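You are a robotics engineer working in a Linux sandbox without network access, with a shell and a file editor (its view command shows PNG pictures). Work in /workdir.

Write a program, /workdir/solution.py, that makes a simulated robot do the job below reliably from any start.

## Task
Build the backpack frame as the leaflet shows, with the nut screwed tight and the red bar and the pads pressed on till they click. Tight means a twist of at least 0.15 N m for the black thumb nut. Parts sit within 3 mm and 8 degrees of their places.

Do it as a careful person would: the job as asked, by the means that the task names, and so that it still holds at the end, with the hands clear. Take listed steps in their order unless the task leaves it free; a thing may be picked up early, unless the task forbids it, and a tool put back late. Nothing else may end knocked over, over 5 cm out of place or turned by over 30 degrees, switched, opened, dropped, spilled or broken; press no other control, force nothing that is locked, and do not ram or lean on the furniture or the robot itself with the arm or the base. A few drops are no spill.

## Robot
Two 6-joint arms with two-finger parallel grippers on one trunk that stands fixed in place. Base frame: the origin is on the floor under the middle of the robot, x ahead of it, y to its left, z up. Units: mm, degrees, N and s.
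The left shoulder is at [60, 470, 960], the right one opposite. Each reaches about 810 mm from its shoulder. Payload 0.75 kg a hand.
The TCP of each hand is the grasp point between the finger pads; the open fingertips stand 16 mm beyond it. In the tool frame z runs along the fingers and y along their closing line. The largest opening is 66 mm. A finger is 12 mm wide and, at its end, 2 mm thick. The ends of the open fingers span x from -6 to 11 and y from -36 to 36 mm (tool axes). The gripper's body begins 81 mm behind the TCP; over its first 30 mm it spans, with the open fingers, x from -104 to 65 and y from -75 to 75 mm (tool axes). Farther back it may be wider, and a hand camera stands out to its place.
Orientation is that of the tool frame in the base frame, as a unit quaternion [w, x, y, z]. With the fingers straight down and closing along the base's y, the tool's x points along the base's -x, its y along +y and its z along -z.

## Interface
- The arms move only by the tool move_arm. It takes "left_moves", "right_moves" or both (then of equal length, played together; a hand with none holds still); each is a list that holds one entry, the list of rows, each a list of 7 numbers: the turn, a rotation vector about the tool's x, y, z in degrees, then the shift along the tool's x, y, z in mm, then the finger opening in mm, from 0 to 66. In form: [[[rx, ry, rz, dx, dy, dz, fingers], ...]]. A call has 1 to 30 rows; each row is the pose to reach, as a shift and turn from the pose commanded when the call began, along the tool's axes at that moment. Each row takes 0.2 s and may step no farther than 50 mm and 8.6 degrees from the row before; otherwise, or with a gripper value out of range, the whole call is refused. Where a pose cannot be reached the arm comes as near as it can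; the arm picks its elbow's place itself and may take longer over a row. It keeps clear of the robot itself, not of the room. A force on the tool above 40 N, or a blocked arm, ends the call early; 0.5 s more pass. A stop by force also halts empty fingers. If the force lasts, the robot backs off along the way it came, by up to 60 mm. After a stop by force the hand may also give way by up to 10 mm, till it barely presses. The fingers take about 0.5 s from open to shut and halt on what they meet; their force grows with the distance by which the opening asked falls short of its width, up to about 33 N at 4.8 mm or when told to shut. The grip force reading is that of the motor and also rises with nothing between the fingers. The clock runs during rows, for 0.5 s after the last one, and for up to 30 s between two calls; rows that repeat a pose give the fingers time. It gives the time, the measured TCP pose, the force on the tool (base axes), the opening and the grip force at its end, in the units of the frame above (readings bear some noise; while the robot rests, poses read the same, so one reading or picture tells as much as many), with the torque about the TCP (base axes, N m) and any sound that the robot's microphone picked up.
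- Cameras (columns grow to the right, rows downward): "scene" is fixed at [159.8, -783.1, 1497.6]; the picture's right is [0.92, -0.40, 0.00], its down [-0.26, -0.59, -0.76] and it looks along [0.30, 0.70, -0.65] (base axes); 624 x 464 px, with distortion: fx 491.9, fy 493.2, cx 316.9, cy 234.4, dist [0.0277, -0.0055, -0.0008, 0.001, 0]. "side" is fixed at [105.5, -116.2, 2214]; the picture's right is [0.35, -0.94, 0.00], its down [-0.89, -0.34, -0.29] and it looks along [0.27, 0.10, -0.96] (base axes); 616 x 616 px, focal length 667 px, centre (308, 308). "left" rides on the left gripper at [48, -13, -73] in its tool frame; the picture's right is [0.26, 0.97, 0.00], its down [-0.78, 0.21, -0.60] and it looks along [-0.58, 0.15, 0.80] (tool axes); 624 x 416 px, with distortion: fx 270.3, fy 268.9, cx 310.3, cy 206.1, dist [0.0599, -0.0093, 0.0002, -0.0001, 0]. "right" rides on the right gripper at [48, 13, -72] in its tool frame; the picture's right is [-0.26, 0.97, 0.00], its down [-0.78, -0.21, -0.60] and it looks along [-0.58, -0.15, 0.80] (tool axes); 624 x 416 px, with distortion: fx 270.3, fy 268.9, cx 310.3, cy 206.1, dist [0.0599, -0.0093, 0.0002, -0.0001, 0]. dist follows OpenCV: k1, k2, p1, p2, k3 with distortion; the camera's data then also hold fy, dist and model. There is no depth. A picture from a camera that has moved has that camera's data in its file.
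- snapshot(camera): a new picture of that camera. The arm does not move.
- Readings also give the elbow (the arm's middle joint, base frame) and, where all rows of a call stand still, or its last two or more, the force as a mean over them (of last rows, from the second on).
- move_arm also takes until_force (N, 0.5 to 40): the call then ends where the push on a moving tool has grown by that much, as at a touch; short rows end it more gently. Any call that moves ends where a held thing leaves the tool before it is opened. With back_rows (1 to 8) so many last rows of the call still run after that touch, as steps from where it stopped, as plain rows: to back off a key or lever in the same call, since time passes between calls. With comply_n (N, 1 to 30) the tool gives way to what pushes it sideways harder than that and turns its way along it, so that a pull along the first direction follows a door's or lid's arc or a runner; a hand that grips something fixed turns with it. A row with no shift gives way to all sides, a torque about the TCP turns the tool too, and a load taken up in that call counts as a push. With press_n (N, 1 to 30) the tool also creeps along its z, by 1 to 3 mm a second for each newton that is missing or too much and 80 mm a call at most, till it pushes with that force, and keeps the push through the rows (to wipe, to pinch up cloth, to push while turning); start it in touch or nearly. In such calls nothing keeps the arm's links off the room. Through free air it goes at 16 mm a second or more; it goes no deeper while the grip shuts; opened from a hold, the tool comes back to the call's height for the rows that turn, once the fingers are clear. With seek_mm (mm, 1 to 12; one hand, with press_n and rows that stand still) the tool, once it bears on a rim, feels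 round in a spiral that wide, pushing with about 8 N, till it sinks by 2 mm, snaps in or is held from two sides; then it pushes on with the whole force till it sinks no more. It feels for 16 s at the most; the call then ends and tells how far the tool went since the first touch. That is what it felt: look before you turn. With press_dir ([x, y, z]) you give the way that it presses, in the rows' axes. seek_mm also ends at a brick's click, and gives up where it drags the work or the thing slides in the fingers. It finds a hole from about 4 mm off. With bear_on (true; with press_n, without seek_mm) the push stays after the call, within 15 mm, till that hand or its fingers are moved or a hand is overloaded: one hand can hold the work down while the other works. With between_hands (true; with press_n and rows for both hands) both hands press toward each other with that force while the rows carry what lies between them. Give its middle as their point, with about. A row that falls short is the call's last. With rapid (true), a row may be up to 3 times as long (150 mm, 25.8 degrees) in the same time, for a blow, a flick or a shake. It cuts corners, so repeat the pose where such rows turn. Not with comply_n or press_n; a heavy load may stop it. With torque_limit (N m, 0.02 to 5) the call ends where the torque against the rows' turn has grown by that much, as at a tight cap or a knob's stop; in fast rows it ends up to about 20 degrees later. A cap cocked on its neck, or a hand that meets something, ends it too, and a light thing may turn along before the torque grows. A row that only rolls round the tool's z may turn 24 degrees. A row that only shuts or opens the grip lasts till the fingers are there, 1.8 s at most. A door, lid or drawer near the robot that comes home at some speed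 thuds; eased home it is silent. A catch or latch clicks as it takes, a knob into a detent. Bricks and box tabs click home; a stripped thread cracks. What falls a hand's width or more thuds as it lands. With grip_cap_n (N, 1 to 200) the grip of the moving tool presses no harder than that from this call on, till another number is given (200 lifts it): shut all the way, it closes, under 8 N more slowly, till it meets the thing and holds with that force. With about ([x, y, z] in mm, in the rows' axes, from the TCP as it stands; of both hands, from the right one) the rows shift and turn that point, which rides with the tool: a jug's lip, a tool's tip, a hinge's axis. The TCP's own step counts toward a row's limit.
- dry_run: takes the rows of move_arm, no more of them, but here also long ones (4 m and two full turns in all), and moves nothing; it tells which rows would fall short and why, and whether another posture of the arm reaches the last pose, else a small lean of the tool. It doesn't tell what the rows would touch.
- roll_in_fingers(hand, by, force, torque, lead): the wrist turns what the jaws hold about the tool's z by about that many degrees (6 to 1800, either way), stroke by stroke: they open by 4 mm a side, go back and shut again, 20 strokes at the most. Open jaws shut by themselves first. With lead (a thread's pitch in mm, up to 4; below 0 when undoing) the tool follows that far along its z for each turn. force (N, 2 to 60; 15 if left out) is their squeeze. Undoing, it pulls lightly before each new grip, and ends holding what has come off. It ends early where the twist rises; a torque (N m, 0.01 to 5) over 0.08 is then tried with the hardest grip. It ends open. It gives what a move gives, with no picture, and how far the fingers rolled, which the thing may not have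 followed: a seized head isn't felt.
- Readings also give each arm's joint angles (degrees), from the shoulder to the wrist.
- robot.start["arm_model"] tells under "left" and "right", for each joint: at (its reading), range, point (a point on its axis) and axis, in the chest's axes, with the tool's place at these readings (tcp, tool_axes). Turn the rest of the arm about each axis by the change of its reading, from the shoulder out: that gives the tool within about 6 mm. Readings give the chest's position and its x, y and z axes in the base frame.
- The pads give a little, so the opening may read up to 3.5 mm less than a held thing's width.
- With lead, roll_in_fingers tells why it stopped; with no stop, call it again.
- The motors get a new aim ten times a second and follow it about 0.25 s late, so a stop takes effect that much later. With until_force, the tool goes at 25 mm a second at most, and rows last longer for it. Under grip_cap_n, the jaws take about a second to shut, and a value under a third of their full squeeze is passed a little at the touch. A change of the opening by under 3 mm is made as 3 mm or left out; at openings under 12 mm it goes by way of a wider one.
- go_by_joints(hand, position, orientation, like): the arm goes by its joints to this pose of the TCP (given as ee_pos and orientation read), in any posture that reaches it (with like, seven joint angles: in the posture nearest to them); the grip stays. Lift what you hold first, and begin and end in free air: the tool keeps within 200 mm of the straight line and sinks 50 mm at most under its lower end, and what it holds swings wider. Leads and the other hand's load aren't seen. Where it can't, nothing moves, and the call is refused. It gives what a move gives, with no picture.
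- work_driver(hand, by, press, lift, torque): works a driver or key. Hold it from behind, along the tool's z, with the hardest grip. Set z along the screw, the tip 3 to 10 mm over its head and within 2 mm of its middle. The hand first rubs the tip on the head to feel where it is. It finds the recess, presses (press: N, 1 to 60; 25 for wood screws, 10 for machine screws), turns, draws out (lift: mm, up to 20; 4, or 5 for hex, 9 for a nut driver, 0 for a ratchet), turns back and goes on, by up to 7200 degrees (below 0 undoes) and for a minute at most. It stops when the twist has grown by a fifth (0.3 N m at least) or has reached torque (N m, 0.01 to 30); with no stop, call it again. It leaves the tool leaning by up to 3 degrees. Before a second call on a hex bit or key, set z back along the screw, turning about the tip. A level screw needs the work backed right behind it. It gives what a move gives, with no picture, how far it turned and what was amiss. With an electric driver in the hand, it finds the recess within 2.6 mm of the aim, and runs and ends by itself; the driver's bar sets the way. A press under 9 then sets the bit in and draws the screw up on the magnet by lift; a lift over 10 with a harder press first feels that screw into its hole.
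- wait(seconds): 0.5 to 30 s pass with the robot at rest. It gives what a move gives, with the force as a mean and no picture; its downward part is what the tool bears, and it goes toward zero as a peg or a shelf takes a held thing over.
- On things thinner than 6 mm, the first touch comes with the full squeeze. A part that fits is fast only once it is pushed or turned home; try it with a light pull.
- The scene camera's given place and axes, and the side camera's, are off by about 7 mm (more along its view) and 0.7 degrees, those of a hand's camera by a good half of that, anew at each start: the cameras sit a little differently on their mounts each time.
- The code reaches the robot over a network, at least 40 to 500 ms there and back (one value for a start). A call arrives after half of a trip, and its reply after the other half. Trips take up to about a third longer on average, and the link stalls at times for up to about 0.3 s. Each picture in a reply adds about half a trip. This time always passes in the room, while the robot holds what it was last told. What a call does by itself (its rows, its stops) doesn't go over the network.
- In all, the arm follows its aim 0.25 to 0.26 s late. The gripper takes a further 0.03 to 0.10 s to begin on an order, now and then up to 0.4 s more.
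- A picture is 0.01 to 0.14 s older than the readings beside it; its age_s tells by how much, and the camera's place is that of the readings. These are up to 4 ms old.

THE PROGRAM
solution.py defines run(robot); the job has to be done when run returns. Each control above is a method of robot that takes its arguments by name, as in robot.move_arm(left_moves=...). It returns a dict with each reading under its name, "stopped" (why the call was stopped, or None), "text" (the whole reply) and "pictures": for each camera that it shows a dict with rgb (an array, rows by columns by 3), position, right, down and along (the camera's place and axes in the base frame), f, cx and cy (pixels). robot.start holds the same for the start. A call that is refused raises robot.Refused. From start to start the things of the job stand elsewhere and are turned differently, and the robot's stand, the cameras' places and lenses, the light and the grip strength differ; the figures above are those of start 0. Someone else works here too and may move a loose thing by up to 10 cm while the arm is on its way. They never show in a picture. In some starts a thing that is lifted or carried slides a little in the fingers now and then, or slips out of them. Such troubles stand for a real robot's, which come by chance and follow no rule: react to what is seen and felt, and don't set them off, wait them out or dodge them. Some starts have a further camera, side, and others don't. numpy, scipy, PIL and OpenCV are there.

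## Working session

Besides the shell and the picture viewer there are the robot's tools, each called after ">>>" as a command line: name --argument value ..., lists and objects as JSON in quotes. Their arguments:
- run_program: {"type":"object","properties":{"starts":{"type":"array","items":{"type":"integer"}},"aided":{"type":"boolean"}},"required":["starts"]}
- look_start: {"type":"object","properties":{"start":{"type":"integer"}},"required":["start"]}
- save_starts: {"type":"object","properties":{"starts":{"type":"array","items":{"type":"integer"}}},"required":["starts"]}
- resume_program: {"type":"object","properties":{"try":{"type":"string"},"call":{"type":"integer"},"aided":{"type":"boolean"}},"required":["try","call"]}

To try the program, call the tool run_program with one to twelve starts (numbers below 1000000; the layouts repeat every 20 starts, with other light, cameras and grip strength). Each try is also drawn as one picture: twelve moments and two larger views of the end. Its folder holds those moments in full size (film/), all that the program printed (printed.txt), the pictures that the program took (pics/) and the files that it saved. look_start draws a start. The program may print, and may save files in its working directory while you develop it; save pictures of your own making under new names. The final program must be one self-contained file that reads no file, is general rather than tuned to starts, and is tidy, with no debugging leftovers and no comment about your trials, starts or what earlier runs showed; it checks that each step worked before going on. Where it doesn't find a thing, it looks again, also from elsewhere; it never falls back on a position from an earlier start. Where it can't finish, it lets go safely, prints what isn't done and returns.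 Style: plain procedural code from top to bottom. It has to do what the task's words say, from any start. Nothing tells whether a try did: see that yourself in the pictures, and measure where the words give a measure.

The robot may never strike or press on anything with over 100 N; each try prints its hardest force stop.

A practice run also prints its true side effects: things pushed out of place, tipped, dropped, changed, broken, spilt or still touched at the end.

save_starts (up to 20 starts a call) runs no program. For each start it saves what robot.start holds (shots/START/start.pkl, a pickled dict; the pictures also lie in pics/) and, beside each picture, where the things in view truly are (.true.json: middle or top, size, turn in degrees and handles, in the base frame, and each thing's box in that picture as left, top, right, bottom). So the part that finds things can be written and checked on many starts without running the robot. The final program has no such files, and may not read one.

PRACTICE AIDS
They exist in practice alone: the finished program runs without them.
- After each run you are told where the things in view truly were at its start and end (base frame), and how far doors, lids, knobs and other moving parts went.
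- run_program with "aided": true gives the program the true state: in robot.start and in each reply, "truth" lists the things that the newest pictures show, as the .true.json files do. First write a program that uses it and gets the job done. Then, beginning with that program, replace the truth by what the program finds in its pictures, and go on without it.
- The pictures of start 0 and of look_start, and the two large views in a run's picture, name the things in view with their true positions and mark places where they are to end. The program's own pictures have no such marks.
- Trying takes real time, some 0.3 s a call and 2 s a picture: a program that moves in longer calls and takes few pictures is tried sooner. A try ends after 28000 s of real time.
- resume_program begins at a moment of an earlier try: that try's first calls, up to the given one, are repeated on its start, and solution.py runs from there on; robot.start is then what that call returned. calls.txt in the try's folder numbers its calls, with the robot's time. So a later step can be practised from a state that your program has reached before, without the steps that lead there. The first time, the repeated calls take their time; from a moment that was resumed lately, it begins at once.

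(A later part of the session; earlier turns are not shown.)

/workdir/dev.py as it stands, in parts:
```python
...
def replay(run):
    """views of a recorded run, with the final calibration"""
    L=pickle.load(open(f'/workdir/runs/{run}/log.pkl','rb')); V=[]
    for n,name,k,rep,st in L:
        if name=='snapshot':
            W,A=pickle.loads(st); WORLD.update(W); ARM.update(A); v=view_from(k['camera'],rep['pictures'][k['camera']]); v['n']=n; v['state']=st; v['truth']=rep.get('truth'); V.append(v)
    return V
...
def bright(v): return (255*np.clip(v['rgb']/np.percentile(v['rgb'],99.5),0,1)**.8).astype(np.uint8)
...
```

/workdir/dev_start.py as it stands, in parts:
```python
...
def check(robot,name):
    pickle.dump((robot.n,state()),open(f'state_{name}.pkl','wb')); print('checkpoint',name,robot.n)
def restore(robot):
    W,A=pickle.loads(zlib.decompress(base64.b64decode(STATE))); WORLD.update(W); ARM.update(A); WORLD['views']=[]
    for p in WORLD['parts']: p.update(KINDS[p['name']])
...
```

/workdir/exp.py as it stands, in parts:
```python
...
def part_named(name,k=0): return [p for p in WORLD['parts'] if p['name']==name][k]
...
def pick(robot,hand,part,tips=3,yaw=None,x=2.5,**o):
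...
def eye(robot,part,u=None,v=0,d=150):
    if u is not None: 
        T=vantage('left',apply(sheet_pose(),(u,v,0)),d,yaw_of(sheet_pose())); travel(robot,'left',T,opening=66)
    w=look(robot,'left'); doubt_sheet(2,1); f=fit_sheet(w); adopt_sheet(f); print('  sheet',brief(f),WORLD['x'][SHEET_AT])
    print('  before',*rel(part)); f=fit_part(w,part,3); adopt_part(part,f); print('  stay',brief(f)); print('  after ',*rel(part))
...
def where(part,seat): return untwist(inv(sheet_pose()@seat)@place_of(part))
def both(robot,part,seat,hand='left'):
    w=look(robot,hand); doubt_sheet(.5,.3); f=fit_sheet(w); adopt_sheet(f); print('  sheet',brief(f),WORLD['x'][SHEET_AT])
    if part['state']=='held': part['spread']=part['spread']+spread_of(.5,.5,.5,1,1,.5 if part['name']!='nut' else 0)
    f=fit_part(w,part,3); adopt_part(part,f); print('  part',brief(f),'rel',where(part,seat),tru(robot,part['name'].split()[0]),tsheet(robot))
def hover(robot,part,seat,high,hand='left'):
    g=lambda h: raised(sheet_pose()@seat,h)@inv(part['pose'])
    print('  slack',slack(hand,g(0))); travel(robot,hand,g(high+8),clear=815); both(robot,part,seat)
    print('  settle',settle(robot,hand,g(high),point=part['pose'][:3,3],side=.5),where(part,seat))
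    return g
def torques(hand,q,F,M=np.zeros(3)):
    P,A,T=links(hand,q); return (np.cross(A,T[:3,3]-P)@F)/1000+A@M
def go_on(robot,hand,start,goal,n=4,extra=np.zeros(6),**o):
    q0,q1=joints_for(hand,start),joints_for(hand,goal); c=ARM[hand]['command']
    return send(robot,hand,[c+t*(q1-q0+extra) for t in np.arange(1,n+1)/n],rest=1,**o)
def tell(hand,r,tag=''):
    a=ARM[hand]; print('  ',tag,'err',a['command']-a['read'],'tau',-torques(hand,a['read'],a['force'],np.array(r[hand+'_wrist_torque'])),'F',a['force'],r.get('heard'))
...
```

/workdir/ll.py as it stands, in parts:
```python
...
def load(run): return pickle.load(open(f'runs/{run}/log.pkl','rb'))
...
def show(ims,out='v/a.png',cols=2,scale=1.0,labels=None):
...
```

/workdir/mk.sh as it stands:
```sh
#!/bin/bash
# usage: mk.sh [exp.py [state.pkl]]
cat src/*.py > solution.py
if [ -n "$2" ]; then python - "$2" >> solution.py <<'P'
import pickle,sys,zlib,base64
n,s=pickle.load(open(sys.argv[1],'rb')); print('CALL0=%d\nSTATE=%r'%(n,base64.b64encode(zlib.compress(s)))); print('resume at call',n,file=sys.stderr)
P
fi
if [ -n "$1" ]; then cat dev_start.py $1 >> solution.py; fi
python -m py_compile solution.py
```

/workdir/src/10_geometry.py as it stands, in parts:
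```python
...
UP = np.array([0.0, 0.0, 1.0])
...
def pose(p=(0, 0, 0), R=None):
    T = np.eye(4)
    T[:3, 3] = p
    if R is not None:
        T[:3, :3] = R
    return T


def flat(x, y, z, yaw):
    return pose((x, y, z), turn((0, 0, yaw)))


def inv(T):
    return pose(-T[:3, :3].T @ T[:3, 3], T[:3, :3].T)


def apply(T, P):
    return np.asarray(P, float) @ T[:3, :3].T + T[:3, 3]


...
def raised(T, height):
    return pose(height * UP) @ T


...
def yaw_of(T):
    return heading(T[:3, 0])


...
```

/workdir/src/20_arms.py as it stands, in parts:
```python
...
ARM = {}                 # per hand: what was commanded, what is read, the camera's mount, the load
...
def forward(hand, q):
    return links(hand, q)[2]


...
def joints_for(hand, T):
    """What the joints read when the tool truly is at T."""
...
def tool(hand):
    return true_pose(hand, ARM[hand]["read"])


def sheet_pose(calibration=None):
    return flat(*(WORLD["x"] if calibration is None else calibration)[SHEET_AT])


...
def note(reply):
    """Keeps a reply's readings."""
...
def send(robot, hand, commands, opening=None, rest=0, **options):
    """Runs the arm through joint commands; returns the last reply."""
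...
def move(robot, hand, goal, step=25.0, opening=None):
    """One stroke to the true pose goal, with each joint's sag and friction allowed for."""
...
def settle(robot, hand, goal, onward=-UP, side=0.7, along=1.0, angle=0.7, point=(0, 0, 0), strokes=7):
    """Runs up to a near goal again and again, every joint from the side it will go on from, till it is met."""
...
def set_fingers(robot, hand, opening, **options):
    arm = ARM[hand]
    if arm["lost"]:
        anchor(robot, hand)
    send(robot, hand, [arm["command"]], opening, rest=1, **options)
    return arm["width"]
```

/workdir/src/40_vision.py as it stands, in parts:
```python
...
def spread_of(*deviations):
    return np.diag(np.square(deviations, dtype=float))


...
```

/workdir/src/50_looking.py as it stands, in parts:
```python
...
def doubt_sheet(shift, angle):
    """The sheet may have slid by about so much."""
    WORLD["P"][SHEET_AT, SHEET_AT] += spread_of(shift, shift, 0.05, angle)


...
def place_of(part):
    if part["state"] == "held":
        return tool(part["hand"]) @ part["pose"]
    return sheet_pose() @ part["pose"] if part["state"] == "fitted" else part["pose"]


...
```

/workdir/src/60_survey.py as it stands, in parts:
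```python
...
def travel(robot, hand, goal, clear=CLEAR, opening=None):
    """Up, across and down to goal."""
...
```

```bash
cd /workdir && cat > t.py <<'P'
exec(open('dev.py').read())
L=pickle.load(open('runs/015_start18/log.pkl','rb'))
for n,name,k,r,_ in L[-14:]:
    if name!='snapshot': print(n,name,r['t'],r['left_ee_pos'],r['left_orientation'],r['left_joint angles'],r['left_gripper_width'],r['left_force'],np.array(k['left_moves'][0][-1]))
V=replay('015_start18')
ll.show([bright(v) for v in V],cols=2,scale=1.2)
P
python t.py
```

```text
173 move_arm 284.6 [365.1, 3.4, 762.0] [0.014, 0.257, 0.966, -0.008] [56.9, 54.3, 0.0, 60.3, -0.4, 63.6, 27.2] 31.3 [5.4, -8.5, 16.2] [-0.19  0.37  0.00  1.79  0.88  2.76  0.00]
174 move_arm 285.8 [364.9, 3.7, 761.2] [0.014, 0.258, 0.966, -0.008] [57.0, 54.3, 0.0, 60.5, -0.4, 63.4, 27.2] 31.3 [6.4, -10.8, 16.5] [-0.19  0.37  0.00  1.79  0.87  2.76  0.00]
176 move_arm 287.3 [364.9, 3.8, 761.1] [0.012, 0.259, 0.966, -0.006] [57.0, 54.5, 0.0, 60.0, -0.4, 64.0, 27.1] 31.3 [-2.1, 1.7, 15.6] [ 0.19 -0.37 -0.00 -1.77 -0.87 -2.77  0.00]
177 move_arm 288.5 [364.9, 3.9, 761.1] [0.012, 0.259, 0.966, -0.006] [57.0, 54.6, 0.0, 59.9, -0.4, 64.1, 27.1] 31.3 [3.2, -3.9, 15.0] [ 0.19 -0.37 -0.00 -1.77 -0.87 -2.77  0.00]
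178 move_arm 289.7 [364.9, 3.9, 761.1] [0.011, 0.259, 0.966, -0.005] [57.0, 54.7, 0.0, 59.8, -0.5, 64.2, 27.1] 31.3 [3.9, -6.9, 14.0] [ 0.19 -0.37 -0.00 -1.78 -0.87 -2.77  0.00]
179 move_arm 290.8 [364.9, 3.9, 761.1] [0.012, 0.259, 0.966, -0.006] [57.0, 54.6, 0.0, 59.9, -0.4, 64.1, 27.1] 31.3 [4.5, -6.6, 14.0] [ 0.19 -0.37 -0.00 -1.78 -0.87 -2.78  0.00]
180 move_arm 292.0 [364.9, 3.9, 761.1] [0.011, 0.259, 0.966, -0.005] [57.0, 54.7, 0.0, 59.8, -0.4, 64.3, 27.1] 31.3 [-3.7, 6.3, 7.7] [ 0.19 -0.37 -0.00 -1.78 -0.87 -2.78  0.00]
181 move_arm 293.2 [364.9, 3.9, 761.1] [0.011, 0.259, 0.966, -0.005] [57.0, 54.7, 0.0, 59.7, -0.4, 64.3, 27.1] 31.0 [-4.8, 6.4, 7.7] [ 0.19 -0.37 -0.00 -1.79 -0.87 -2.78  0.00]
182 move_arm 294.3 [364.9, 3.9, 761.1] [0.011, 0.259, 0.966, -0.005] [57.0, 54.7, 0.0, 59.7, -0.4, 64.3, 27.1] 31.0 [-5.0, 7.5, 7.2] [ 0.19 -0.37 -0.00 -1.79 -0.88 -2.78  0.00]
183 move_arm 295.5 [365.0, 3.9, 761.1] [0.011, 0.259, 0.966, -0.005] [57.0, 54.7, 0.0, 59.6, -0.4, 64.4, 27.1] 31.0 [-4.3, 4.4, 5.6] [ 0.19 -0.37 -0.00 -1.79 -0.88 -2.78  0.00]
184 move_arm 296.7 [365.0, 4.2, 760.4] [0.011, 0.26, 0.966, -0.004] [57.0, 54.8, 0.0, 59.6, -0.5, 64.4, 27.1] 50.0 [-3.6, 7.1, 3.4] [  0.00   0.00   0.00   0.00   0.00   0.00  50.00]
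185 move_arm 298.9 [367.2, 5.2, 809.3] [0.01, 0.258, 0.966, -0.003] [56.7, 50.4, 0.0, 58.2, -0.4, 70.3, 26.9] 65.9 [1.8, -2.0, -3.7] [  0.79  -1.57  -0.02  -6.91  -2.87 -68.74  66.00]
```

View /workdir/v/a.png

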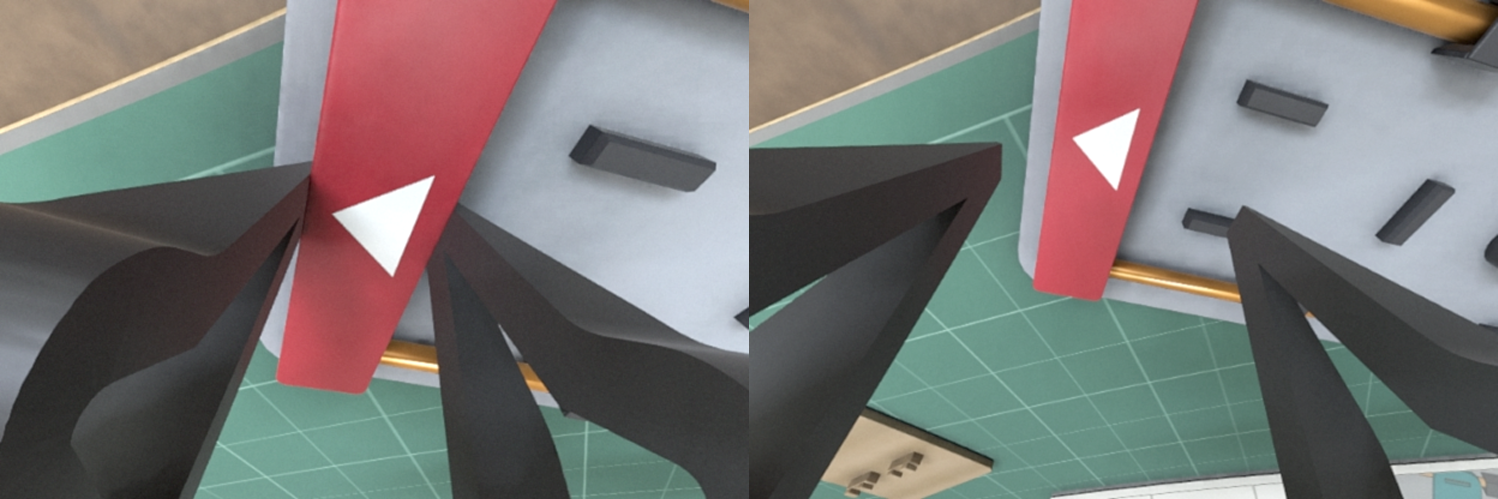

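```bash
cd /workdir && cat >> xlib.py <<'P'
GIVE=np.array([.145,.145,.14,.6,.6,.6])
def push(robot,hand,n,hold=3,back=True):
    c=ARM[hand]['command']; d=GIVE*torques(hand,ARM[hand]['read'],-n*UP)
    r=send(robot,hand,[c+t*d for t in [.33,.67]+[1]*hold]); tell(hand,r,'push %g'%n)
    if back: send(robot,hand,[c+d/2,c,c])
    return r
def relocate(robot,part,xy,z,yaw=None,hand='left'):
    G=tool(hand); P=place_of(part); low=min(apply(P,pc['V'])[:,2].min() for pc in part['shape'])
    D=flat(xy[0],xy[1],P[2,3]+z+1.5-low,0)@flat(0,0,0,0 if yaw is None else yaw-yaw_of(P))@pose(-P[:3,3]); G=D@G
    travel(robot,hand,raised(G,10),clear=815); move(robot,hand,G,3); set_fingers(robot,hand,min(66,part['size'][1]+20))
    P=place_of(part); part.update(state='loose',pose=flat(P[0,3],P[1,3],z,yaw_of(P)),spread=spread_of(4,4,.5,.3,.3,5 if part['name']!='nut' else 1e-3)); move(robot,hand,raised(G,40),10)
def release(robot,part,seat,hand='left'):
    set_fingers(robot,hand,min(66,part['size'][1]+10)); part.update(state='fitted',pose=inv(sheet_pose())@place_of(part),spread=spread_of(1.5,1.5,1.5,1.5,1.5,2 if part['name']!='nut' else 1e-3))
    move(robot,hand,raised(tool(hand),25),8); move(robot,hand,raised(tool(hand),20),8,66); doubt_sheet(3,2); both(robot,part,seat)
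P
sed -i 's/def tru(robot,key): .*/def tru(robot,key): return [(t["centre"],t.get("yaw"),t.get("tilt")) for t in (robot.truth or []) if key in t["name"] and "barrel" not in t["name"] and (key!="bar" or "top" in t["name"])]/' xlib.py
cat > exp0.py <<'P'
def main(robot):
    restore(robot); note(robot.start); h='left'
    p=part_named('plate'); pick(robot,h,p,tips=-3); seat=flat(-82,0,13,90)
    g=lambda z: raised(sheet_pose()@seat,z)@inv(p['pose'])
    travel(robot,h,g(24),clear=820); both(robot,p,seat); move(robot,h,g(13),4)
    print(settle(robot,h,g(6.5),point=p['pose'][:3,3],side=.4),where(p,seat)); both(robot,p,seat)
    check(robot,'platehover')
    r=go_on(robot,h,g(6.5),g(-1),4); tell(h,r); print(where(p,seat))
    push(robot,h,5); print(where(p,seat)); both(robot,p,seat)
    release(robot,p,seat); check(robot,'plate')
    p=part_named('nut'); pick(robot,h,p,tips=4,yaw=0,x=1); relocate(robot,p,(520,400),748)
    pick(robot,h,p,tips=3,yaw=-35,x=0); seat=flat(-82,0,18,90)
    seat=flat(-82,0,18,yaw_of(inv(sheet_pose())@place_of(p)))
    g=hover(robot,p,seat,12.5); both(robot,p,seat)
    check(robot,'nuthover')
    r=go_on(robot,h,g(12.5),g(7),4); tell(h,r); print(where(p,seat)); both(robot,p,seat)
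    push(robot,h,4); print(where(p,seat)); both(robot,p,seat)
    check(robot,'nuton')
P
cat xlib.py exp0.py > exp.py; ./mk.sh exp.py runs/015_start18/state_bar.pkl
```

```text
resume at call 186
```

>>> resume_program --try "015_start18" --call 186 --aided true

```text
start 18: the program ran to its end; ended at 389 s after 64 calls; force stops 0; side effects: frame nut is still touched; picture: runs/016_start18/film.png
truly, at the start (base frame, mm): frame stay middle [491.0, -273.0, 761.0], turned 106.0 degrees; frame stay middle [507.0, -331.0, 761.0], turned 106.0 degrees; teal hip plate middle [580.0, 450.0, 758.0], turned -90.0 degrees; red top bar middle [585.0, 365.0, 756.0], turned -90.0 degrees; black thumb nut middle [471.0, 309.0, 752.0], turned 166.0 degrees; shoulder pad middle [448.0, 453.0, 757.0], turned -90.0 degrees; shoulder pad middle [385.0, 453.0, 757.0], turned -90.0 degrees; lumbar pad middle [382.0, 297.0, 756.0], turned 171.0 degrees; pad board middle [520.0, 405.0, 748.0], turned -90.0 degrees; backpack frame sheet middle [520.0, 130.0, 755.0], turned -90.0 degrees; stay board middle [499.0, -303.0, 750.0], turned -74.0 degrees
truly, at the end (base frame, mm): frame stay middle [387.0, 151.0, 749.0], turned 146.0 degrees; frame stay middle [489.0, 81.0, 749.0], turned 146.0 degrees; teal hip plate middle [478.0, 175.0, 759.0], turned -124.0 degrees; red top bar middle [363.0, 6.0, 752.0], turned -124.0 degrees; black thumb nut middle [478.0, 174.0, 775.0], turned 164.0 degrees; shoulder pad middle [448.0, 453.0, 757.0], turned -90.0 degrees; shoulder pad middle [385.0, 453.0, 757.0], turned -90.0 degrees; lumbar pad middle [382.0, 297.0, 756.0], turned 171.0 degrees; backpack frame sheet middle [432.0, 107.0, 755.0], turned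 -124.0 degrees; pad board middle [520.0, 405.0, 748.0], turned -90.0 degrees; stay board middle [499.0, -303.0, 750.0], turned -74.0 degrees; leaflet middle [821.0, 13.0, 873.0], turned -94.0 degrees; teal cord lock barrel middle [660.0, -595.0, 764.0], turned -90.0 degrees; red cord lock barrel middle [720.0, -595.0, 764.0], turned -90.0 degrees; barrel block middle [720.0, -595.0, 746.0], turned -90.0 degrees
83884090239822 28.401541225381536
  settle True
  miss (np.float64(1.0187314781451324), np.float64(-0.24320298229520176), np.float64(0.5444858538799395))
  width 26.6
  before [  1.92   2.25  18.94 -28.16   0.30   0.96]
  in hand (46, np.float64(0.95), array([ 0.58,  0.02,  0.57,  1.87,  0.23,  0.00])) [  1.34   1.99  18.43] [-0.00 -0.50 -0.87] w 26.6
  look nut (53, np.float64(0.98), array([ 0.58,  1.76,  1.03, -0.21, -0.04,  0.00])) [ 520.81  401.58  748.97] -0.864712261815608 0.20734989196249967
  settle True
  miss (np.float64(0.7300921506256165), np.float64(0.4888701493179042), np.float64(0.37921675728103865))
  width 24.5
  before [ -0.41   0.35  17.80   0.36  -0.22 -33.89]
  in hand (41, np.float64(0.91), array([-0.57, -0.95, -0.64,  1.16,  1.08, -0.00])) [-0.47 -0.75 18.43] [-0.02 -0.00 -1.00] w 24.5
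  slack 20.0825161227991
  sheet (88, np.float64(0.75), array([ 0.12, -0.20, -0.17, -0.02, -0.01,  0.31])) [ 428.39  107.00  743.73 -124.28]
  part (33, np.float64(0.74), array([-0.17,  0.05,  0.17,  0.10,  0.04, -0.01])) rel [ 1.13  0.42 20.04  0.36  0.28 -0.20] [([479.0, 174.0, 787.0], 164.0, 1)] [([432.0, 106.0, 755.0], -124.0, 0)]
  settle True [-0.13  0.12 11.62  0.05  0.18 -0.04]
  sheet (93, np.float64(0.78), array([ 0.01,  0.16, -0.09, -0.02, -0.01,  0.04])) [ 428.51  106.91  743.71 -124.25]
  part (37, np.float64(0.9), array([-0.04, -0.02,  0.02, -0.01,  0.11, -0.01])) rel [ 0.36  0.33 11.47  0.06  0.32 -0.16] [([478.0, 174.0, 779.0], 164.0, 1)] [([432.0, 106.0, 755.0], -124.0, 0)]
checkpoint nuthover 245
    err [ 0.06 -0.18 -0.01  0.03 -0.52 -0.03] tau [-0.06  3.92  1.27 -0.06 -0.72  0.01] F [-1.80  1.40  9.10] None
[-0.57  0.40  8.15 -0.08  0.33 -0.08]
  sheet (96, np.float64(0.8), array([-0.82, -0.56, -0.29, -0.05,  0.02,  0.25])) [ 428.53  107.68  743.67 -124.01]
  part (33, np.float64(0.85), array([-0.25,  0.06,  0.20,  0.10,  0.47, -0.00])) rel [ 0.10 -0.17  8.26  0.17  0.84 -0.41] [([478.0, 175.0, 775.0], 164.0, 0)] [([432.0, 107.0, 755.0], -124.0, 0)]
   push 4 err [ 0.08  0.17  0.03 -0.06 -0.22 -0.10] tau [ 0.59  4.51  0.85  0.22 -0.93  0.01] F [-5.50  2.50 10.50] None
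[-0.07 -0.80  8.37 -0.03  0.57 -0.46]
  sheet (97, np.float64(0.81), array([-0.11,  0.32, -0.31, -0.02, -0.01, -0.07])) [ 428.82  107.62  743.61 -124.07]
  part (36, np.float64(0.91), array([-0.12,  0.11,  0.15,  0.16,  0.44, -0.01])) rel [ 0.07 -0.34  8.30  0.15  1.04 -0.38] [([478.0, 174.0, 775.0], 164.0, 0)] [([432.0, 107.0, 755.0], -124.0, 0)]
checkpoint nuton 250
```

```bash
cd /workdir && cat runs/016_start18/printed.txt | sed 's/np.float64//g; s/array//g' | cut -c1-230; cat > t.py <<'P'
exec(open('dev.py').read())
V=replay('016_start18'); print([v['n'] for v in V])
ll.show([bright(v) for v in V],cols=3,scale=0.85)
P
python t.py
```

```text
  look plate (183, (1.0), ([-0.07,  0.28, -0.33, -0.44,  0.00, -0.02])) [ 576.40  451.04  756.59] -0.06332822602953356 0.13443999166780782
  settle True
  miss ((0.8931228500753857), (-0.0974730015567502), (0.22024853703041222))
  width 46.8
  before [ 2.64  0.68 12.58 -0.01  0.12 -0.19]
  in hand (183, (0.98), ([ 0.52, -1.56,  0.36, -1.09, -0.30, -0.31])) [ 2.12 -0.88 12.22] [ 0.00  0.02 -1.00] w 46.8
  sheet (102, (0.88), ([ 0.79,  0.03, -0.22,  0.02, -0.03,  0.03])) [ 428.77  106.78  743.87 -124.48]
  part (179, (0.97), ([ 0.12,  0.00,  0.01, -0.00,  0.04,  0.00])) rel [-0.60 -0.64 22.19  0.20  0.44  0.08] [([478.0, 174.0, 781.0], -124.0, 0)] [([432.0, 106.0, 755.0], -124.0, 0)]
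False [-1.21  0.13  5.48  0.24  0.43  0.11]
  sheet (117, (0.89), ([-0.08,  0.07, -0.24,  0.05,  0.01,  0.01])) [ 428.76  106.88  743.83 -124.47]
  part (179, (0.99), ([ 0.01, -0.01,  0.03, -0.10,  0.05, -0.01])) rel [-0.67  0.71  5.48  0.05  0.56  0.02] [([478.0, 175.0, 765.0], -124.0, 0)] [([432.0, 106.0, 755.0], -124.0, 0)]
checkpoint platehover 208
    err [ 0.15 -0.33 -0.07  0.13 -0.37 -0.18] tau [ 0.16  3.80  2.18  0.10  0.13 -0.01] F [ 0.90 -1.00  7.20] None
[-0.34 -0.04  0.51 -0.02  0.19 -0.02]
   push 5 err [ 0.16  0.08  0.03  0.06 -0.20 -0.13] tau [ 0.28  3.87  0.48  0.13 -0.99 -0.01] F [-5.10  3.00  9.40] None
[-0.18 -0.05  0.49  0.02  0.08 -0.02]
  sheet (114, (0.88), ([ 0.07,  0.20, -0.12,  0.06,  0.01, -0.03])) [ 428.77  106.80  743.81 -124.50]
  part (175, (0.99), ([-0.01, -0.01, -0.02,  0.15, -0.05,  0.01])) rel [ 0.31  0.50  0.46  0.15  0.09 -0.02] [([479.0, 174.0, 759.0], -124.0, 0)] [([432.0, 106.0, 755.0], -124.0, 0)]
  sheet (124, (0.81), ([-0.03, -0.26, -0.22,  0.03,  0.00, -0.08])) [ 428.54  107.00  743.76 -124.57]
  part (155, (0.99), ([ 0.92, -0.09,  1.93,  0.33,  0.03, -0.09])) rel [-0.03  0.40  0.81  0.41  0.29  0.05] [([479.0, 174.0, 759.0], -124.0, 0)] [([432.0, 106.0, 755.0], -124.0, 0)]
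checkpoint plate 216
  look nut (42, (0.88), ([-0.75,  1.69,  1.00,  1.90, -2.26,  0.00])) [ 467.01  312.71  746.44] -0.3983884090239822 28.401541225381536
  settle True
  miss ((1.0187314781451324), (-0.24320298229520176), (0.5444858538799395))
  width 26.6
  before [  1.92   2.25  18.94 -28.16   0.30   0.96]
  in hand (46, (0.95), ([ 0.58,  0.02,  0.57,  1.87,  0.23,  0.00])) [  1.34   1.99  18.43] [-0.00 -0.50 -0.87] w 26.6
  look nut (53, (0.98), ([ 0.58,  1.76,  1.03, -0.21, -0.04,  0.00])) [ 520.81  401.58  748.97] -0.864712261815608 0.20734989196249967
  settle True
  miss ((0.7300921506256165), (0.4888701493179042), (0.37921675728103865))
  width 24.5
  before [ -0.41   0.35  17.80   0.36  -0.22 -33.89]
  in hand (41, (0.91), ([-0.57, -0.95, -0.64,  1.16,  1.08, -0.00])) [-0.47 -0.75 18.43] [-0.02 -0.00 -1.00] w 24.5
  slack 20.0825161227991
  sheet (88, (0.75), ([ 0.12, -0.20, -0.17, -0.02, -0.01,  0.31])) [ 428.39  107.00  743.73 -124.28]
  part (33, (0.74), ([-0.17,  0.05,  0.17,  0.10,  0.04, -0.01])) rel [ 1.13  0.42 20.04  0.36  0.28 -0.20] [([479.0, 174.0, 787.0], 164.0, 1)] [([432.0, 106.0, 755.0], -124.0, 0)]
  settle True [-0.13  0.12 11.62  0.05  0.18 -0.04]
  sheet (93, (0.78), ([ 0.01,  0.16, -0.09, -0.02, -0.01,  0.04])) [ 428.51  106.91  743.71 -124.25]
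  part (37, (0.9), ([-0.04, -0.02,  0.02, -0.01,  0.11, -0.01])) rel [ 0.36  0.33 11.47  0.06  0.32 -0.16] [([478.0, 174.0, 779.0], 164.0, 1)] [([432.0, 106.0, 755.0], -124.0, 0)]
checkpoint nuthover 245
    err [ 0.06 -0.18 -0.01  0.03 -0.52 -0.03] tau [-0.06  3.92  1.27 -0.06 -0.72  0.01] F [-1.80  1.40  9.10] None
[-0.57  0.40  8.15 -0.08  0.33 -0.08]
  sheet (96, (0.8), ([-0.82, -0.56, -0.29, -0.05,  0.02,  0.25])) [ 428.53  107.68  743.67 -124.01]
  part (33, (0.85), ([-0.25,  0.06,  0.20,  0.10,  0.47, -0.00])) rel [ 0.10 -0.17  8.26  0.17  0.84 -0.41] [([478.0, 175.0, 775.0], 164.0, 0)] [([432.0, 107.0, 755.0], -124.0, 0)]
   push 4 err [ 0.08  0.17  0.03 -0.06 -0.22 -0.10] tau [ 0.59  4.51  0.85  0.22 -0.93  0.01] F [-5.50  2.50 10.50] None
[-0.07 -0.80  8.37 -0.03  0.57 -0.46]
  sheet (97, (0.81), ([-0.11,  0.32, -0.31, -0.02, -0.01, -0.07])) [ 428.82  107.62  743.61 -124.07]
  part (36, (0.91), ([-0.12,  0.11,  0.15,  0.16,  0.44, -0.01])) rel [ 0.07 -0.34  8.30  0.15  1.04 -0.38] [([478.0, 174.0, 775.0], 164.0, 0)] [([432.0, 107.0, 755.0], -124.0, 0)]
checkpoint nuton 250
[190, 196, 199, 208, 212, 216, 220, 225, 234, 240, 243, 245, 247, 250]
```

View /workdir/v/a.png

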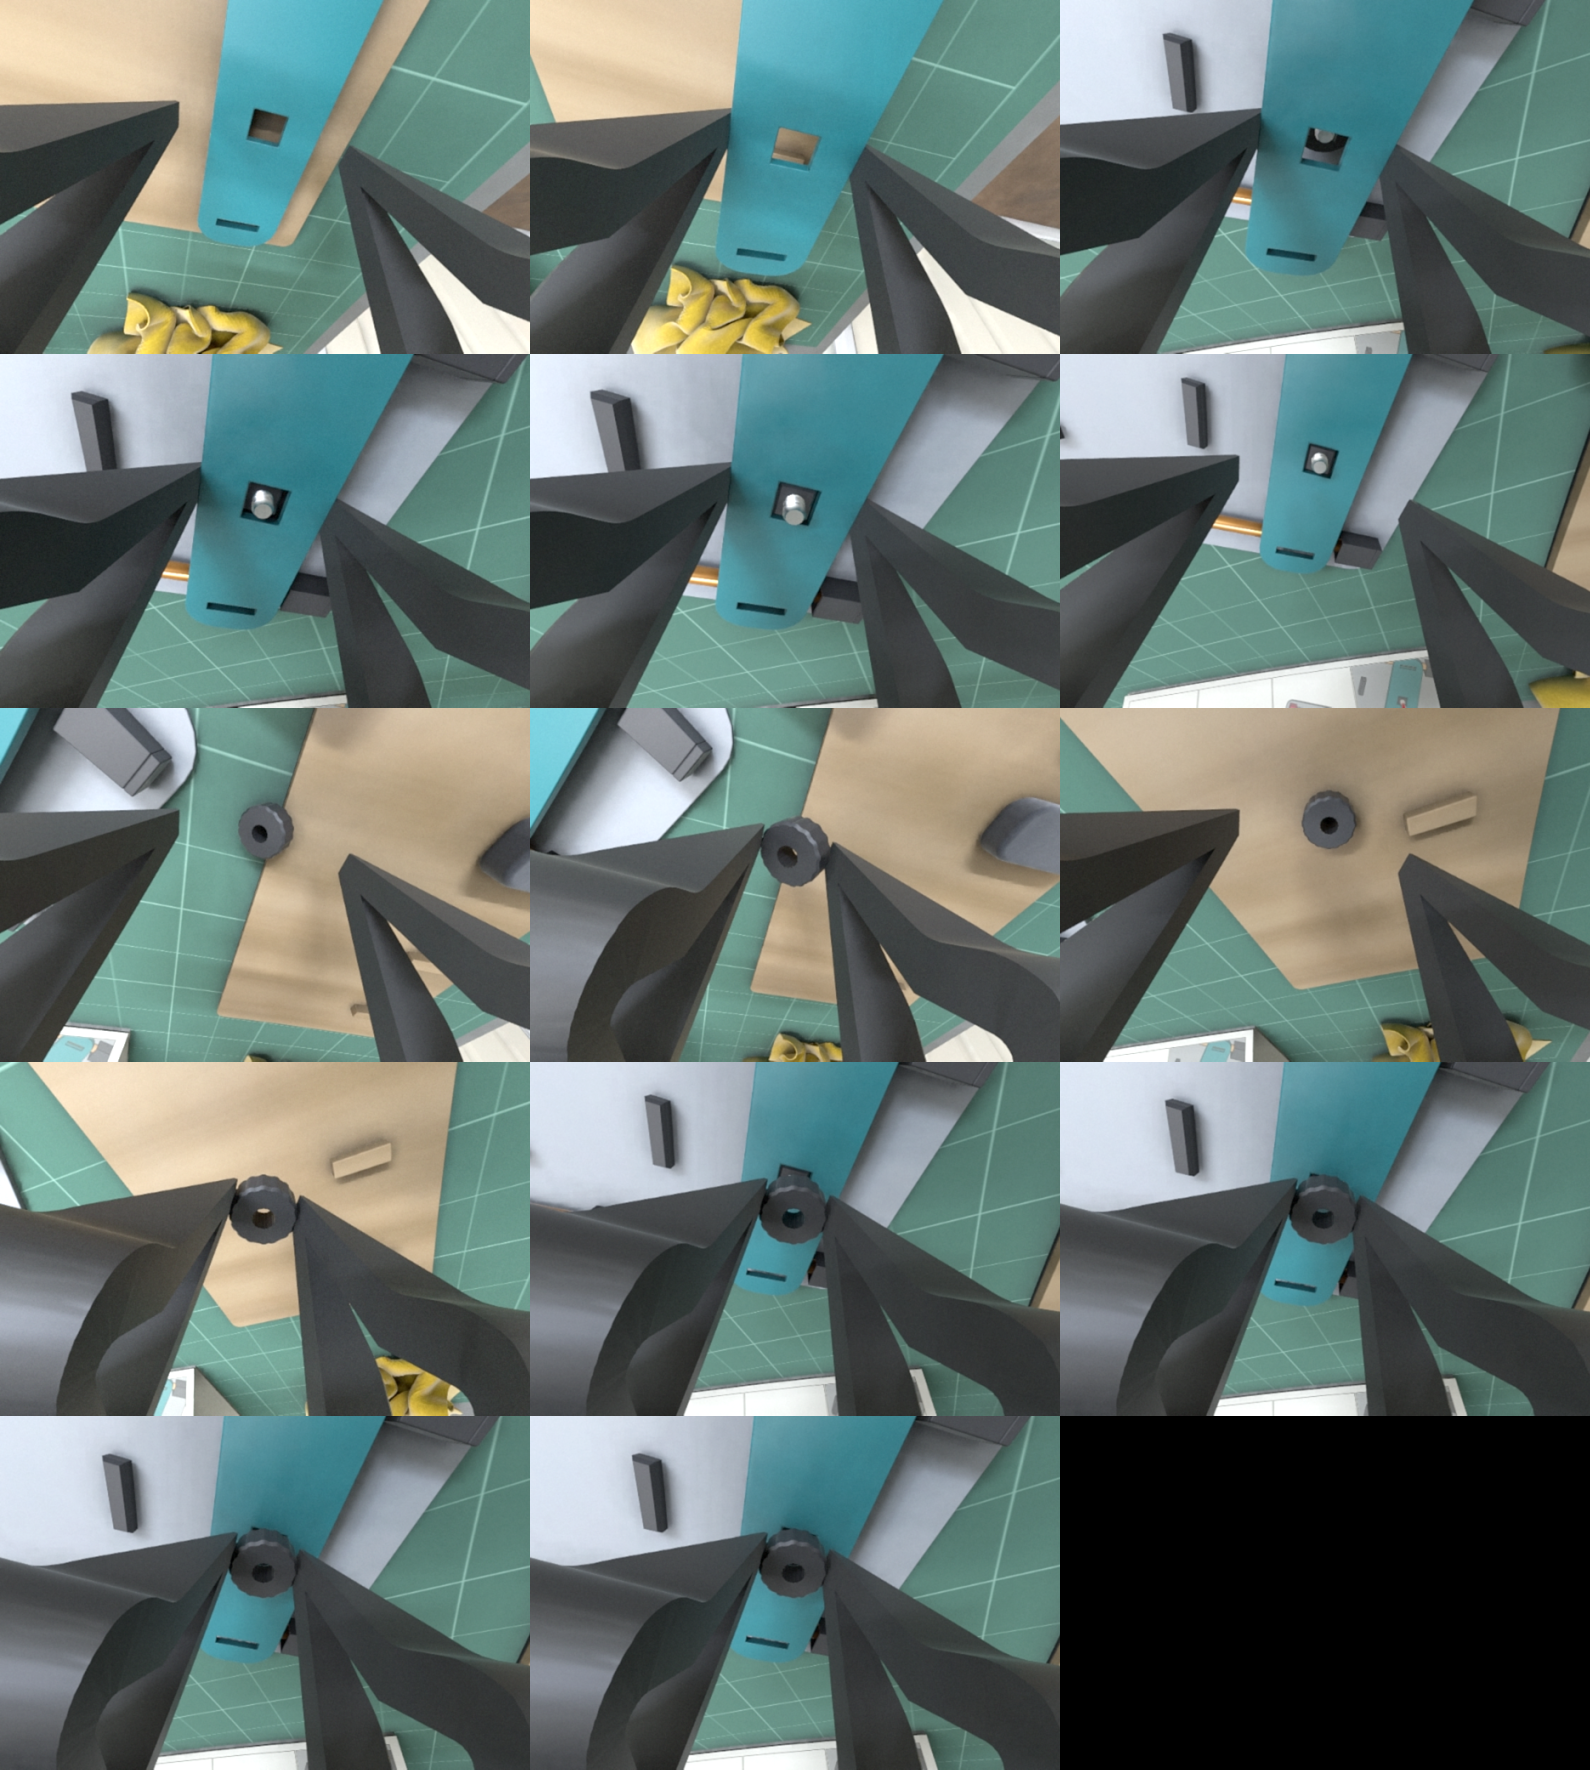

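```bash
cd /workdir && cat >> xlib.py <<'P'
def roll(robot,h='left',**k):
    r=note(robot.roll_in_fingers(hand=h,**k)); ARM[h]['lost']=True; ARM[h]['opening']=ARM[h]['width']
    print('  roll',k,'t',r['t'],'tcp',apply(inv(sheet_pose())@tool(h),(0,0,0)),'q5',ARM[h]['read'][5],'w',ARM[h]['width'],'F',ARM[h]['force'],r[h+'_wrist_torque'],{k:r[k] for k in r if not k.startswith(('left','right','chest','pictures','text','truth'))}); return r
P
cat > exp0.py <<'P'
def main(robot):
    restore(robot); note(robot.start); h='left'
    p=part_named('nut'); seat=flat(-82,0,18,yaw_of(inv(sheet_pose())@place_of(p)))
    print(apply(inv(sheet_pose())@tool(h),(0,0,0)))
    p.update(state='fitted',pose=inv(sheet_pose())@place_of(p))
    for i in range(6):
        r=roll(robot,by=360,lead=1.25,torque=0.25)
        p['spread']=spread_of(.3,.3,3,.3,.3,1e-3); doubt_sheet(1,1); both(robot,p,seat)
P
cat xlib.py exp0.py > exp.py; ./mk.sh exp.py runs/016_start18/state_nuton.pkl
```

```text
resume at call 250
```

>>> resume_program --try "016_start18" --call 250 --aided true

```text
start 18: the program ran to its end; ended at 647 s after 12 calls; force stops 0; side effects: frame hip is still touched; picture: runs/017_start18/film.png
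truly, at the start (base frame, mm): frame stay middle [491.0, -273.0, 761.0], turned 106.0 degrees; frame stay middle [507.0, -331.0, 761.0], turned 106.0 degrees; teal hip plate middle [580.0, 450.0, 758.0], turned -90.0 degrees; red top bar middle [585.0, 365.0, 756.0], turned -90.0 degrees; black thumb nut middle [471.0, 309.0, 752.0], turned 166.0 degrees; shoulder pad middle [448.0, 453.0, 757.0], turned -90.0 degrees; shoulder pad middle [385.0, 453.0, 757.0], turned -90.0 degrees; lumbar pad middle [382.0, 297.0, 756.0], turned 171.0 degrees; pad board middle [520.0, 405.0, 748.0], turned -90.0 degrees; backpack frame sheet middle [520.0, 130.0, 755.0], turned -90.0 degrees; stay board middle [499.0, -303.0, 750.0], turned -74.0 degrees
truly, at the end (base frame, mm): frame stay middle [382.0, 160.0, 749.0], turned 147.0 degrees; frame stay middle [485.0, 90.0, 749.0], turned 147.0 degrees; teal hip plate middle [473.0, 185.0, 759.0], turned -124.0 degrees; red top bar middle [361.0, 15.0, 752.0], turned -123.0 degrees; black thumb nut middle [473.0, 185.0, 770.0], turned 133.0 degrees; shoulder pad middle [448.0, 453.0, 757.0], turned -90.0 degrees; shoulder pad middle [385.0, 453.0, 757.0], turned -90.0 degrees; lumbar pad middle [382.0, 297.0, 756.0], turned 171.0 degrees; backpack frame sheet middle [428.0, 116.0, 755.0], turned -123.0 degrees; pad board middle [520.0, 405.0, 748.0], turned -90.0 degrees; stay board middle [499.0, -303.0, 750.0], turned -74.0 degrees; teal cord lock barrel middle [660.0, -595.0, 764.0], turned -90.0 degrees; leaflet middle [821.0, 13.0, 873.0], turned -94.0 degrees; red cord lock barrel middle [720.0, -595.0, 764.0], turned -90.0 degrees; barrel block middle [720.0, -595.0, 746.0], turned -90.0 degrees
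 41.38] q5 97.69623499239825 w 37.8 F [-0.70  1.50  1.50] [0.17, 0.11, -0.01] {'stopped': None, 't': 517.0, 'fingers rolled': 360.0, 'strokes': 6}
  sheet (177, np.float64(0.91), array([-0.70, -0.85,  0.57, -0.01, -0.03, -0.32])) [ 427.08  108.40  743.82 -124.60]
  part (45, np.float64(0.82), array([ 0.14,  0.44, -1.28,  0.04, -0.01, -0.00])) rel [-0.13  0.06  5.46  0.11  1.02 -0.00] [([476.0, 176.0, 772.0], -106.0, 0)] [([430.0, 108.0, 755.0], -125.0, 0)]
   < 257 roll_in_fingers the arm has no room for the strokes ['fingers rolled: 124.0', 'strokes: 5', 'stopped: the arm has no room for the strokes']
  roll {'by': 360, 'lead': 1.25, 'torque': 0.25} t 554.3 tcp [-83.55  -3.26  39.52] q5 171.43944218292026 w 24.8 F [-6.30  4.80  0.60] [-0.18, -0.14, 0.07] {'stopped': 'the arm has no room for the strokes', 't': 554.3, 'fingers rolled': 124.0, 'strokes': 5}
  sheet (79, np.float64(0.98), array([-0.81, -1.38,  0.17, -0.02, -0.01,  0.30])) [ 426.53  109.78  743.85 -124.29]
  part (30, np.float64(0.79), array([ 0.12,  0.01, -0.61, -0.02, -0.02, -0.00])) rel [-0.10  0.06  4.87  0.10  1.02 -0.00] [([476.0, 178.0, 772.0], 134.0, 0)] [([430.0, 110.0, 756.0], -124.0, 0)]
   < 259 roll_in_fingers the arm has no room for the strokes ['fingers rolled: 33.0', 'strokes: 3', 'stopped: the arm has no room for the strokes']
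  roll {'by': 360, 'lead': 1.25, 'torque': 0.25} t 581.1 tcp [-83.81  -4.31  38.43] q5 150.44258473813116 w 24.1 F [ 2.00 -1.50  0.90] [0.14, 0.16, 0.1] {'stopped': 'the arm has no room for the strokes', 't': 581.1, 'fingers rolled': 33.0, 'strokes': 3}
  sheet (107, np.float64(0.99), array([-2.07, -0.52,  0.12,  0.01,  0.01,  0.24])) [ 427.19  111.69  743.89 -124.04]
  part (23, np.float64(0.66), array([ 0.19,  0.18, -0.34,  0.00, -0.01, -0.01])) rel [-0.04  0.12  4.55  0.09  1.02 -0.00] [([476.0, 180.0, 771.0], 101.0, 0)] [([430.0, 112.0, 755.0], -124.0, 0)]
   < 261 roll_in_fingers None ['fingers rolled: 334.0', 'strokes: 8']
  roll {'by': 360, 'lead': 1.25, 'torque': 0.25} t 646.8 tcp [-86.24  -6.61  34.59] q5 172.71897820349213 w 37.8 F [ 2.60 -1.50  0.20] [0.09, 0.19, 0.14] {'stopped': None, 't': 646.8, 'fingers rolled': 334.0, 'strokes': 8}
  sheet (81, np.float64(0.95), array([-2.33, -4.81, -0.09, -0.03, -0.01,  0.61])) [ 424.78  115.97  743.87 -123.41]
  part (41, np.float64(0.71), array([ 0.13,  0.15, -0.80,  0.00, -0.02, -0.01])) rel [-0.02  0.17  3.76  0.09  1.01 -0.00] [([473.0, 185.0, 770.0], 133.0, 0)] [([428.0, 116.0, 755.0], -123.0, 0)]
```

```bash
cd /workdir && cat > pr.sh <<'P'
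#!/bin/bash
d=${1:-$(ls -d runs/* | tail -1)}; cat $d/printed.txt | sed 's/np.float64//g; s/array//g' | cut -c1-${2:-330}
P
chmod +x pr.sh; ./pr.sh
```

```text
[-82.50  -0.57  44.56]
   < 251 roll_in_fingers the arm has no room for the strokes ['fingers rolled: 276.0', 'strokes: 7', 'stopped: the arm has no room for the strokes']
  roll {'by': 360, 'lead': 1.25, 'torque': 0.25} t 437.3 tcp [-81.47  -2.81  43.53] q5 146.94223227715435 w 24.5 F [ 4.10 -3.80  1.30] [0.11, 0.22, 0.07] {'stopped': 'the arm has no room for the strokes', 't': 437.3, 'fingers rolled': 276.0, 'strokes': 7}
  sheet (122, (0.99), ([ 0.86, -0.66,  0.36,  0.00, -0.04, -0.01])) [ 427.91  107.37  743.67 -124.08]
  part (30, (0.8), ([ 0.57,  0.20, -0.89, -0.01, -0.04, -0.00])) rel [-0.30 -0.20  7.84  0.10  1.01 -0.00] [([477.0, 175.0, 774.0], -109.0, 0)] [([431.0, 107.0, 755.0], -124.0, 0)]
   < 253 roll_in_fingers None ['fingers rolled: 360.0', 'strokes: 3']
  roll {'by': 360, 'lead': 1.25, 'torque': 0.25} t 465.5 tcp [-82.64  -2.62  42.37] q5 146.63794699547742 w 37.8 F [ 0.60 -0.40 -0.90] [-0.14, -0.12, 0.02] {'stopped': None, 't': 465.5, 'fingers rolled': 360.0, 'strokes': 3}
  sheet (114, (0.99), ([ 0.37, -0.55,  0.20, -0.01, -0.03, -0.21])) [ 427.33  107.39  743.70 -124.29]
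  part (45, (0.81), ([ 0.54,  0.35, -1.19,  0.03, -0.03, -0.01])) rel [-0.15 -0.09  6.69  0.11  1.02 -0.00] [([477.0, 175.0, 773.0], -112.0, 0)] [([431.0, 107.0, 755.0], -124.0, 0)]
   < 255 roll_in_fingers None ['fingers rolled: 360.0', 'strokes: 6']
  roll {'by': 360, 'lead': 1.25, 'torque': 0.25} t 517.0 tcp [-83.71  -1.07  41.38] q5 97.69623499239825 w 37.8 F [-0.70  1.50  1.50] [0.17, 0.11, -0.01] {'stopped': None, 't': 517.0, 'fingers rolled': 360.0, 'strokes': 6}
  sheet (177, (0.91), ([-0.70, -0.85,  0.57, -0.01, -0.03, -0.32])) [ 427.08  108.40  743.82 -124.60]
  part (45, (0.82), ([ 0.14,  0.44, -1.28,  0.04, -0.01, -0.00])) rel [-0.13  0.06  5.46  0.11  1.02 -0.00] [([476.0, 176.0, 772.0], -106.0, 0)] [([430.0, 108.0, 755.0], -125.0, 0)]
   < 257 roll_in_fingers the arm has no room for the strokes ['fingers rolled: 124.0', 'strokes: 5', 'stopped: the arm has no room for the strokes']
  roll {'by': 360, 'lead': 1.25, 'torque': 0.25} t 554.3 tcp [-83.55  -3.26  39.52] q5 171.43944218292026 w 24.8 F [-6.30  4.80  0.60] [-0.18, -0.14, 0.07] {'stopped': 'the arm has no room for the strokes', 't': 554.3, 'fingers rolled': 124.0, 'strokes': 5}
  sheet (79, (0.98), ([-0.81, -1.38,  0.17, -0.02, -0.01,  0.30])) [ 426.53  109.78  743.85 -124.29]
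  part (30, (0.79), ([ 0.12,  0.01, -0.61, -0.02, -0.02, -0.00])) rel [-0.10  0.06  4.87  0.10  1.02 -0.00] [([476.0, 178.0, 772.0], 134.0, 0)] [([430.0, 110.0, 756.0], -124.0, 0)]
   < 259 roll_in_fingers the arm has no room for the strokes ['fingers rolled: 33.0', 'strokes: 3', 'stopped: the arm has no room for the strokes']
  roll {'by': 360, 'lead': 1.25, 'torque': 0.25} t 581.1 tcp [-83.81  -4.31  38.43] q5 150.44258473813116 w 24.1 F [ 2.00 -1.50  0.90] [0.14, 0.16, 0.1] {'stopped': 'the arm has no room for the strokes', 't': 581.1, 'fingers rolled': 33.0, 'strokes': 3}
  sheet (107, (0.99), ([-2.07, -0.52,  0.12,  0.01,  0.01,  0.24])) [ 427.19  111.69  743.89 -124.04]
  part (23, (0.66), ([ 0.19,  0.18, -0.34,  0.00, -0.01, -0.01])) rel [-0.04  0.12  4.55  0.09  1.02 -0.00] [([476.0, 180.0, 771.0], 101.0, 0)] [([430.0, 112.0, 755.0], -124.0, 0)]
   < 261 roll_in_fingers None ['fingers rolled: 334.0', 'strokes: 8']
  roll {'by': 360, 'lead': 1.25, 'torque': 0.25} t 646.8 tcp [-86.24  -6.61  34.59] q5 172.71897820349213 w 37.8 F [ 2.60 -1.50  0.20] [0.09, 0.19, 0.14] {'stopped': None, 't': 646.8, 'fingers rolled': 334.0, 'strokes': 8}
  sheet (81, (0.95), ([-2.33, -4.81, -0.09, -0.03, -0.01,  0.61])) [ 424.78  115.97  743.87 -123.41]
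  part (41, (0.71), ([ 0.13,  0.15, -0.80,  0.00, -0.02, -0.01])) rel [-0.02  0.17  3.76  0.09  1.01 -0.00] [([473.0, 185.0, 770.0], 133.0, 0)] [([428.0, 116.0, 755.0], -123.0, 0)]
```

```bash
cd /workdir && cat > exp0.py <<'P'
def main(robot):
    restore(robot); note(robot.start); h='left'; A=ARM[h]
    p=part_named('nut'); seat=flat(-82,0,18,yaw_of(inv(sheet_pose())@place_of(p)))
    p.update(state='fitted',pose=inv(sheet_pose())@place_of(p)); E=np.eye(6)[5]
    def tq(r): return -np.array(r['left_wrist_torque'])@forward(h,A['read'])[:3,2]
    def turn_to(q5,step=8,dz=0,n=0,**o):
        c=A['command']; d=joints_for(h,raised(tool(h),dz))-joints_for(h,tool(h)); d[5]=q5-c[5]; k=int(abs(d[5])/step)+1
        F=GIVE*torques(h,A['read'],-n*UP)
        r=send(robot,h,[c+F+d*t for t in np.arange(1,k+1)/k],**o)
        print('   turn',q5,'q5',A['read'][5],'tq',tq(r),'F',A['force'],'tcp',apply(inv(sheet_pose())@tool(h),(0,0,0)),'w',A['width'],r.get('heard'),r['t'])
        if n and not A['lost']: send(robot,h,[c+d])
        return r
    c=A['command']; send(robot,h,[c-GIVE*torques(h,A['read'],-3*UP)])
    turn_to(120,dz=-.3,n=4)
    for i in range(12):
        set_fingers(robot,h,36); turn_to(-115,step=23)
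        if i%3==2 or i>6:
            p['spread']=spread_of(.3,.3,3,.3,.3,1e-3); doubt_sheet(1,1); both(robot,p,seat)
        set_fingers(robot,h,0)
        if where(p,seat)[2]<1.5: break
        turn_to(115,dz=-.8,n=4,torque_limit=0.12)
        if A['lost']: break
    check(robot,'nearly')
    for i in range(20):
        r=turn_to(A['command'][5]+10,step=4,n=0)
        if tq(r)>0.45: break
    doubt_sheet(2,3); both(robot,p,seat)
P
cat xlib.py exp0.py > exp.py; ./mk.sh exp.py runs/016_start18/state_nuton.pkl
```

```text
resume at call 250
```

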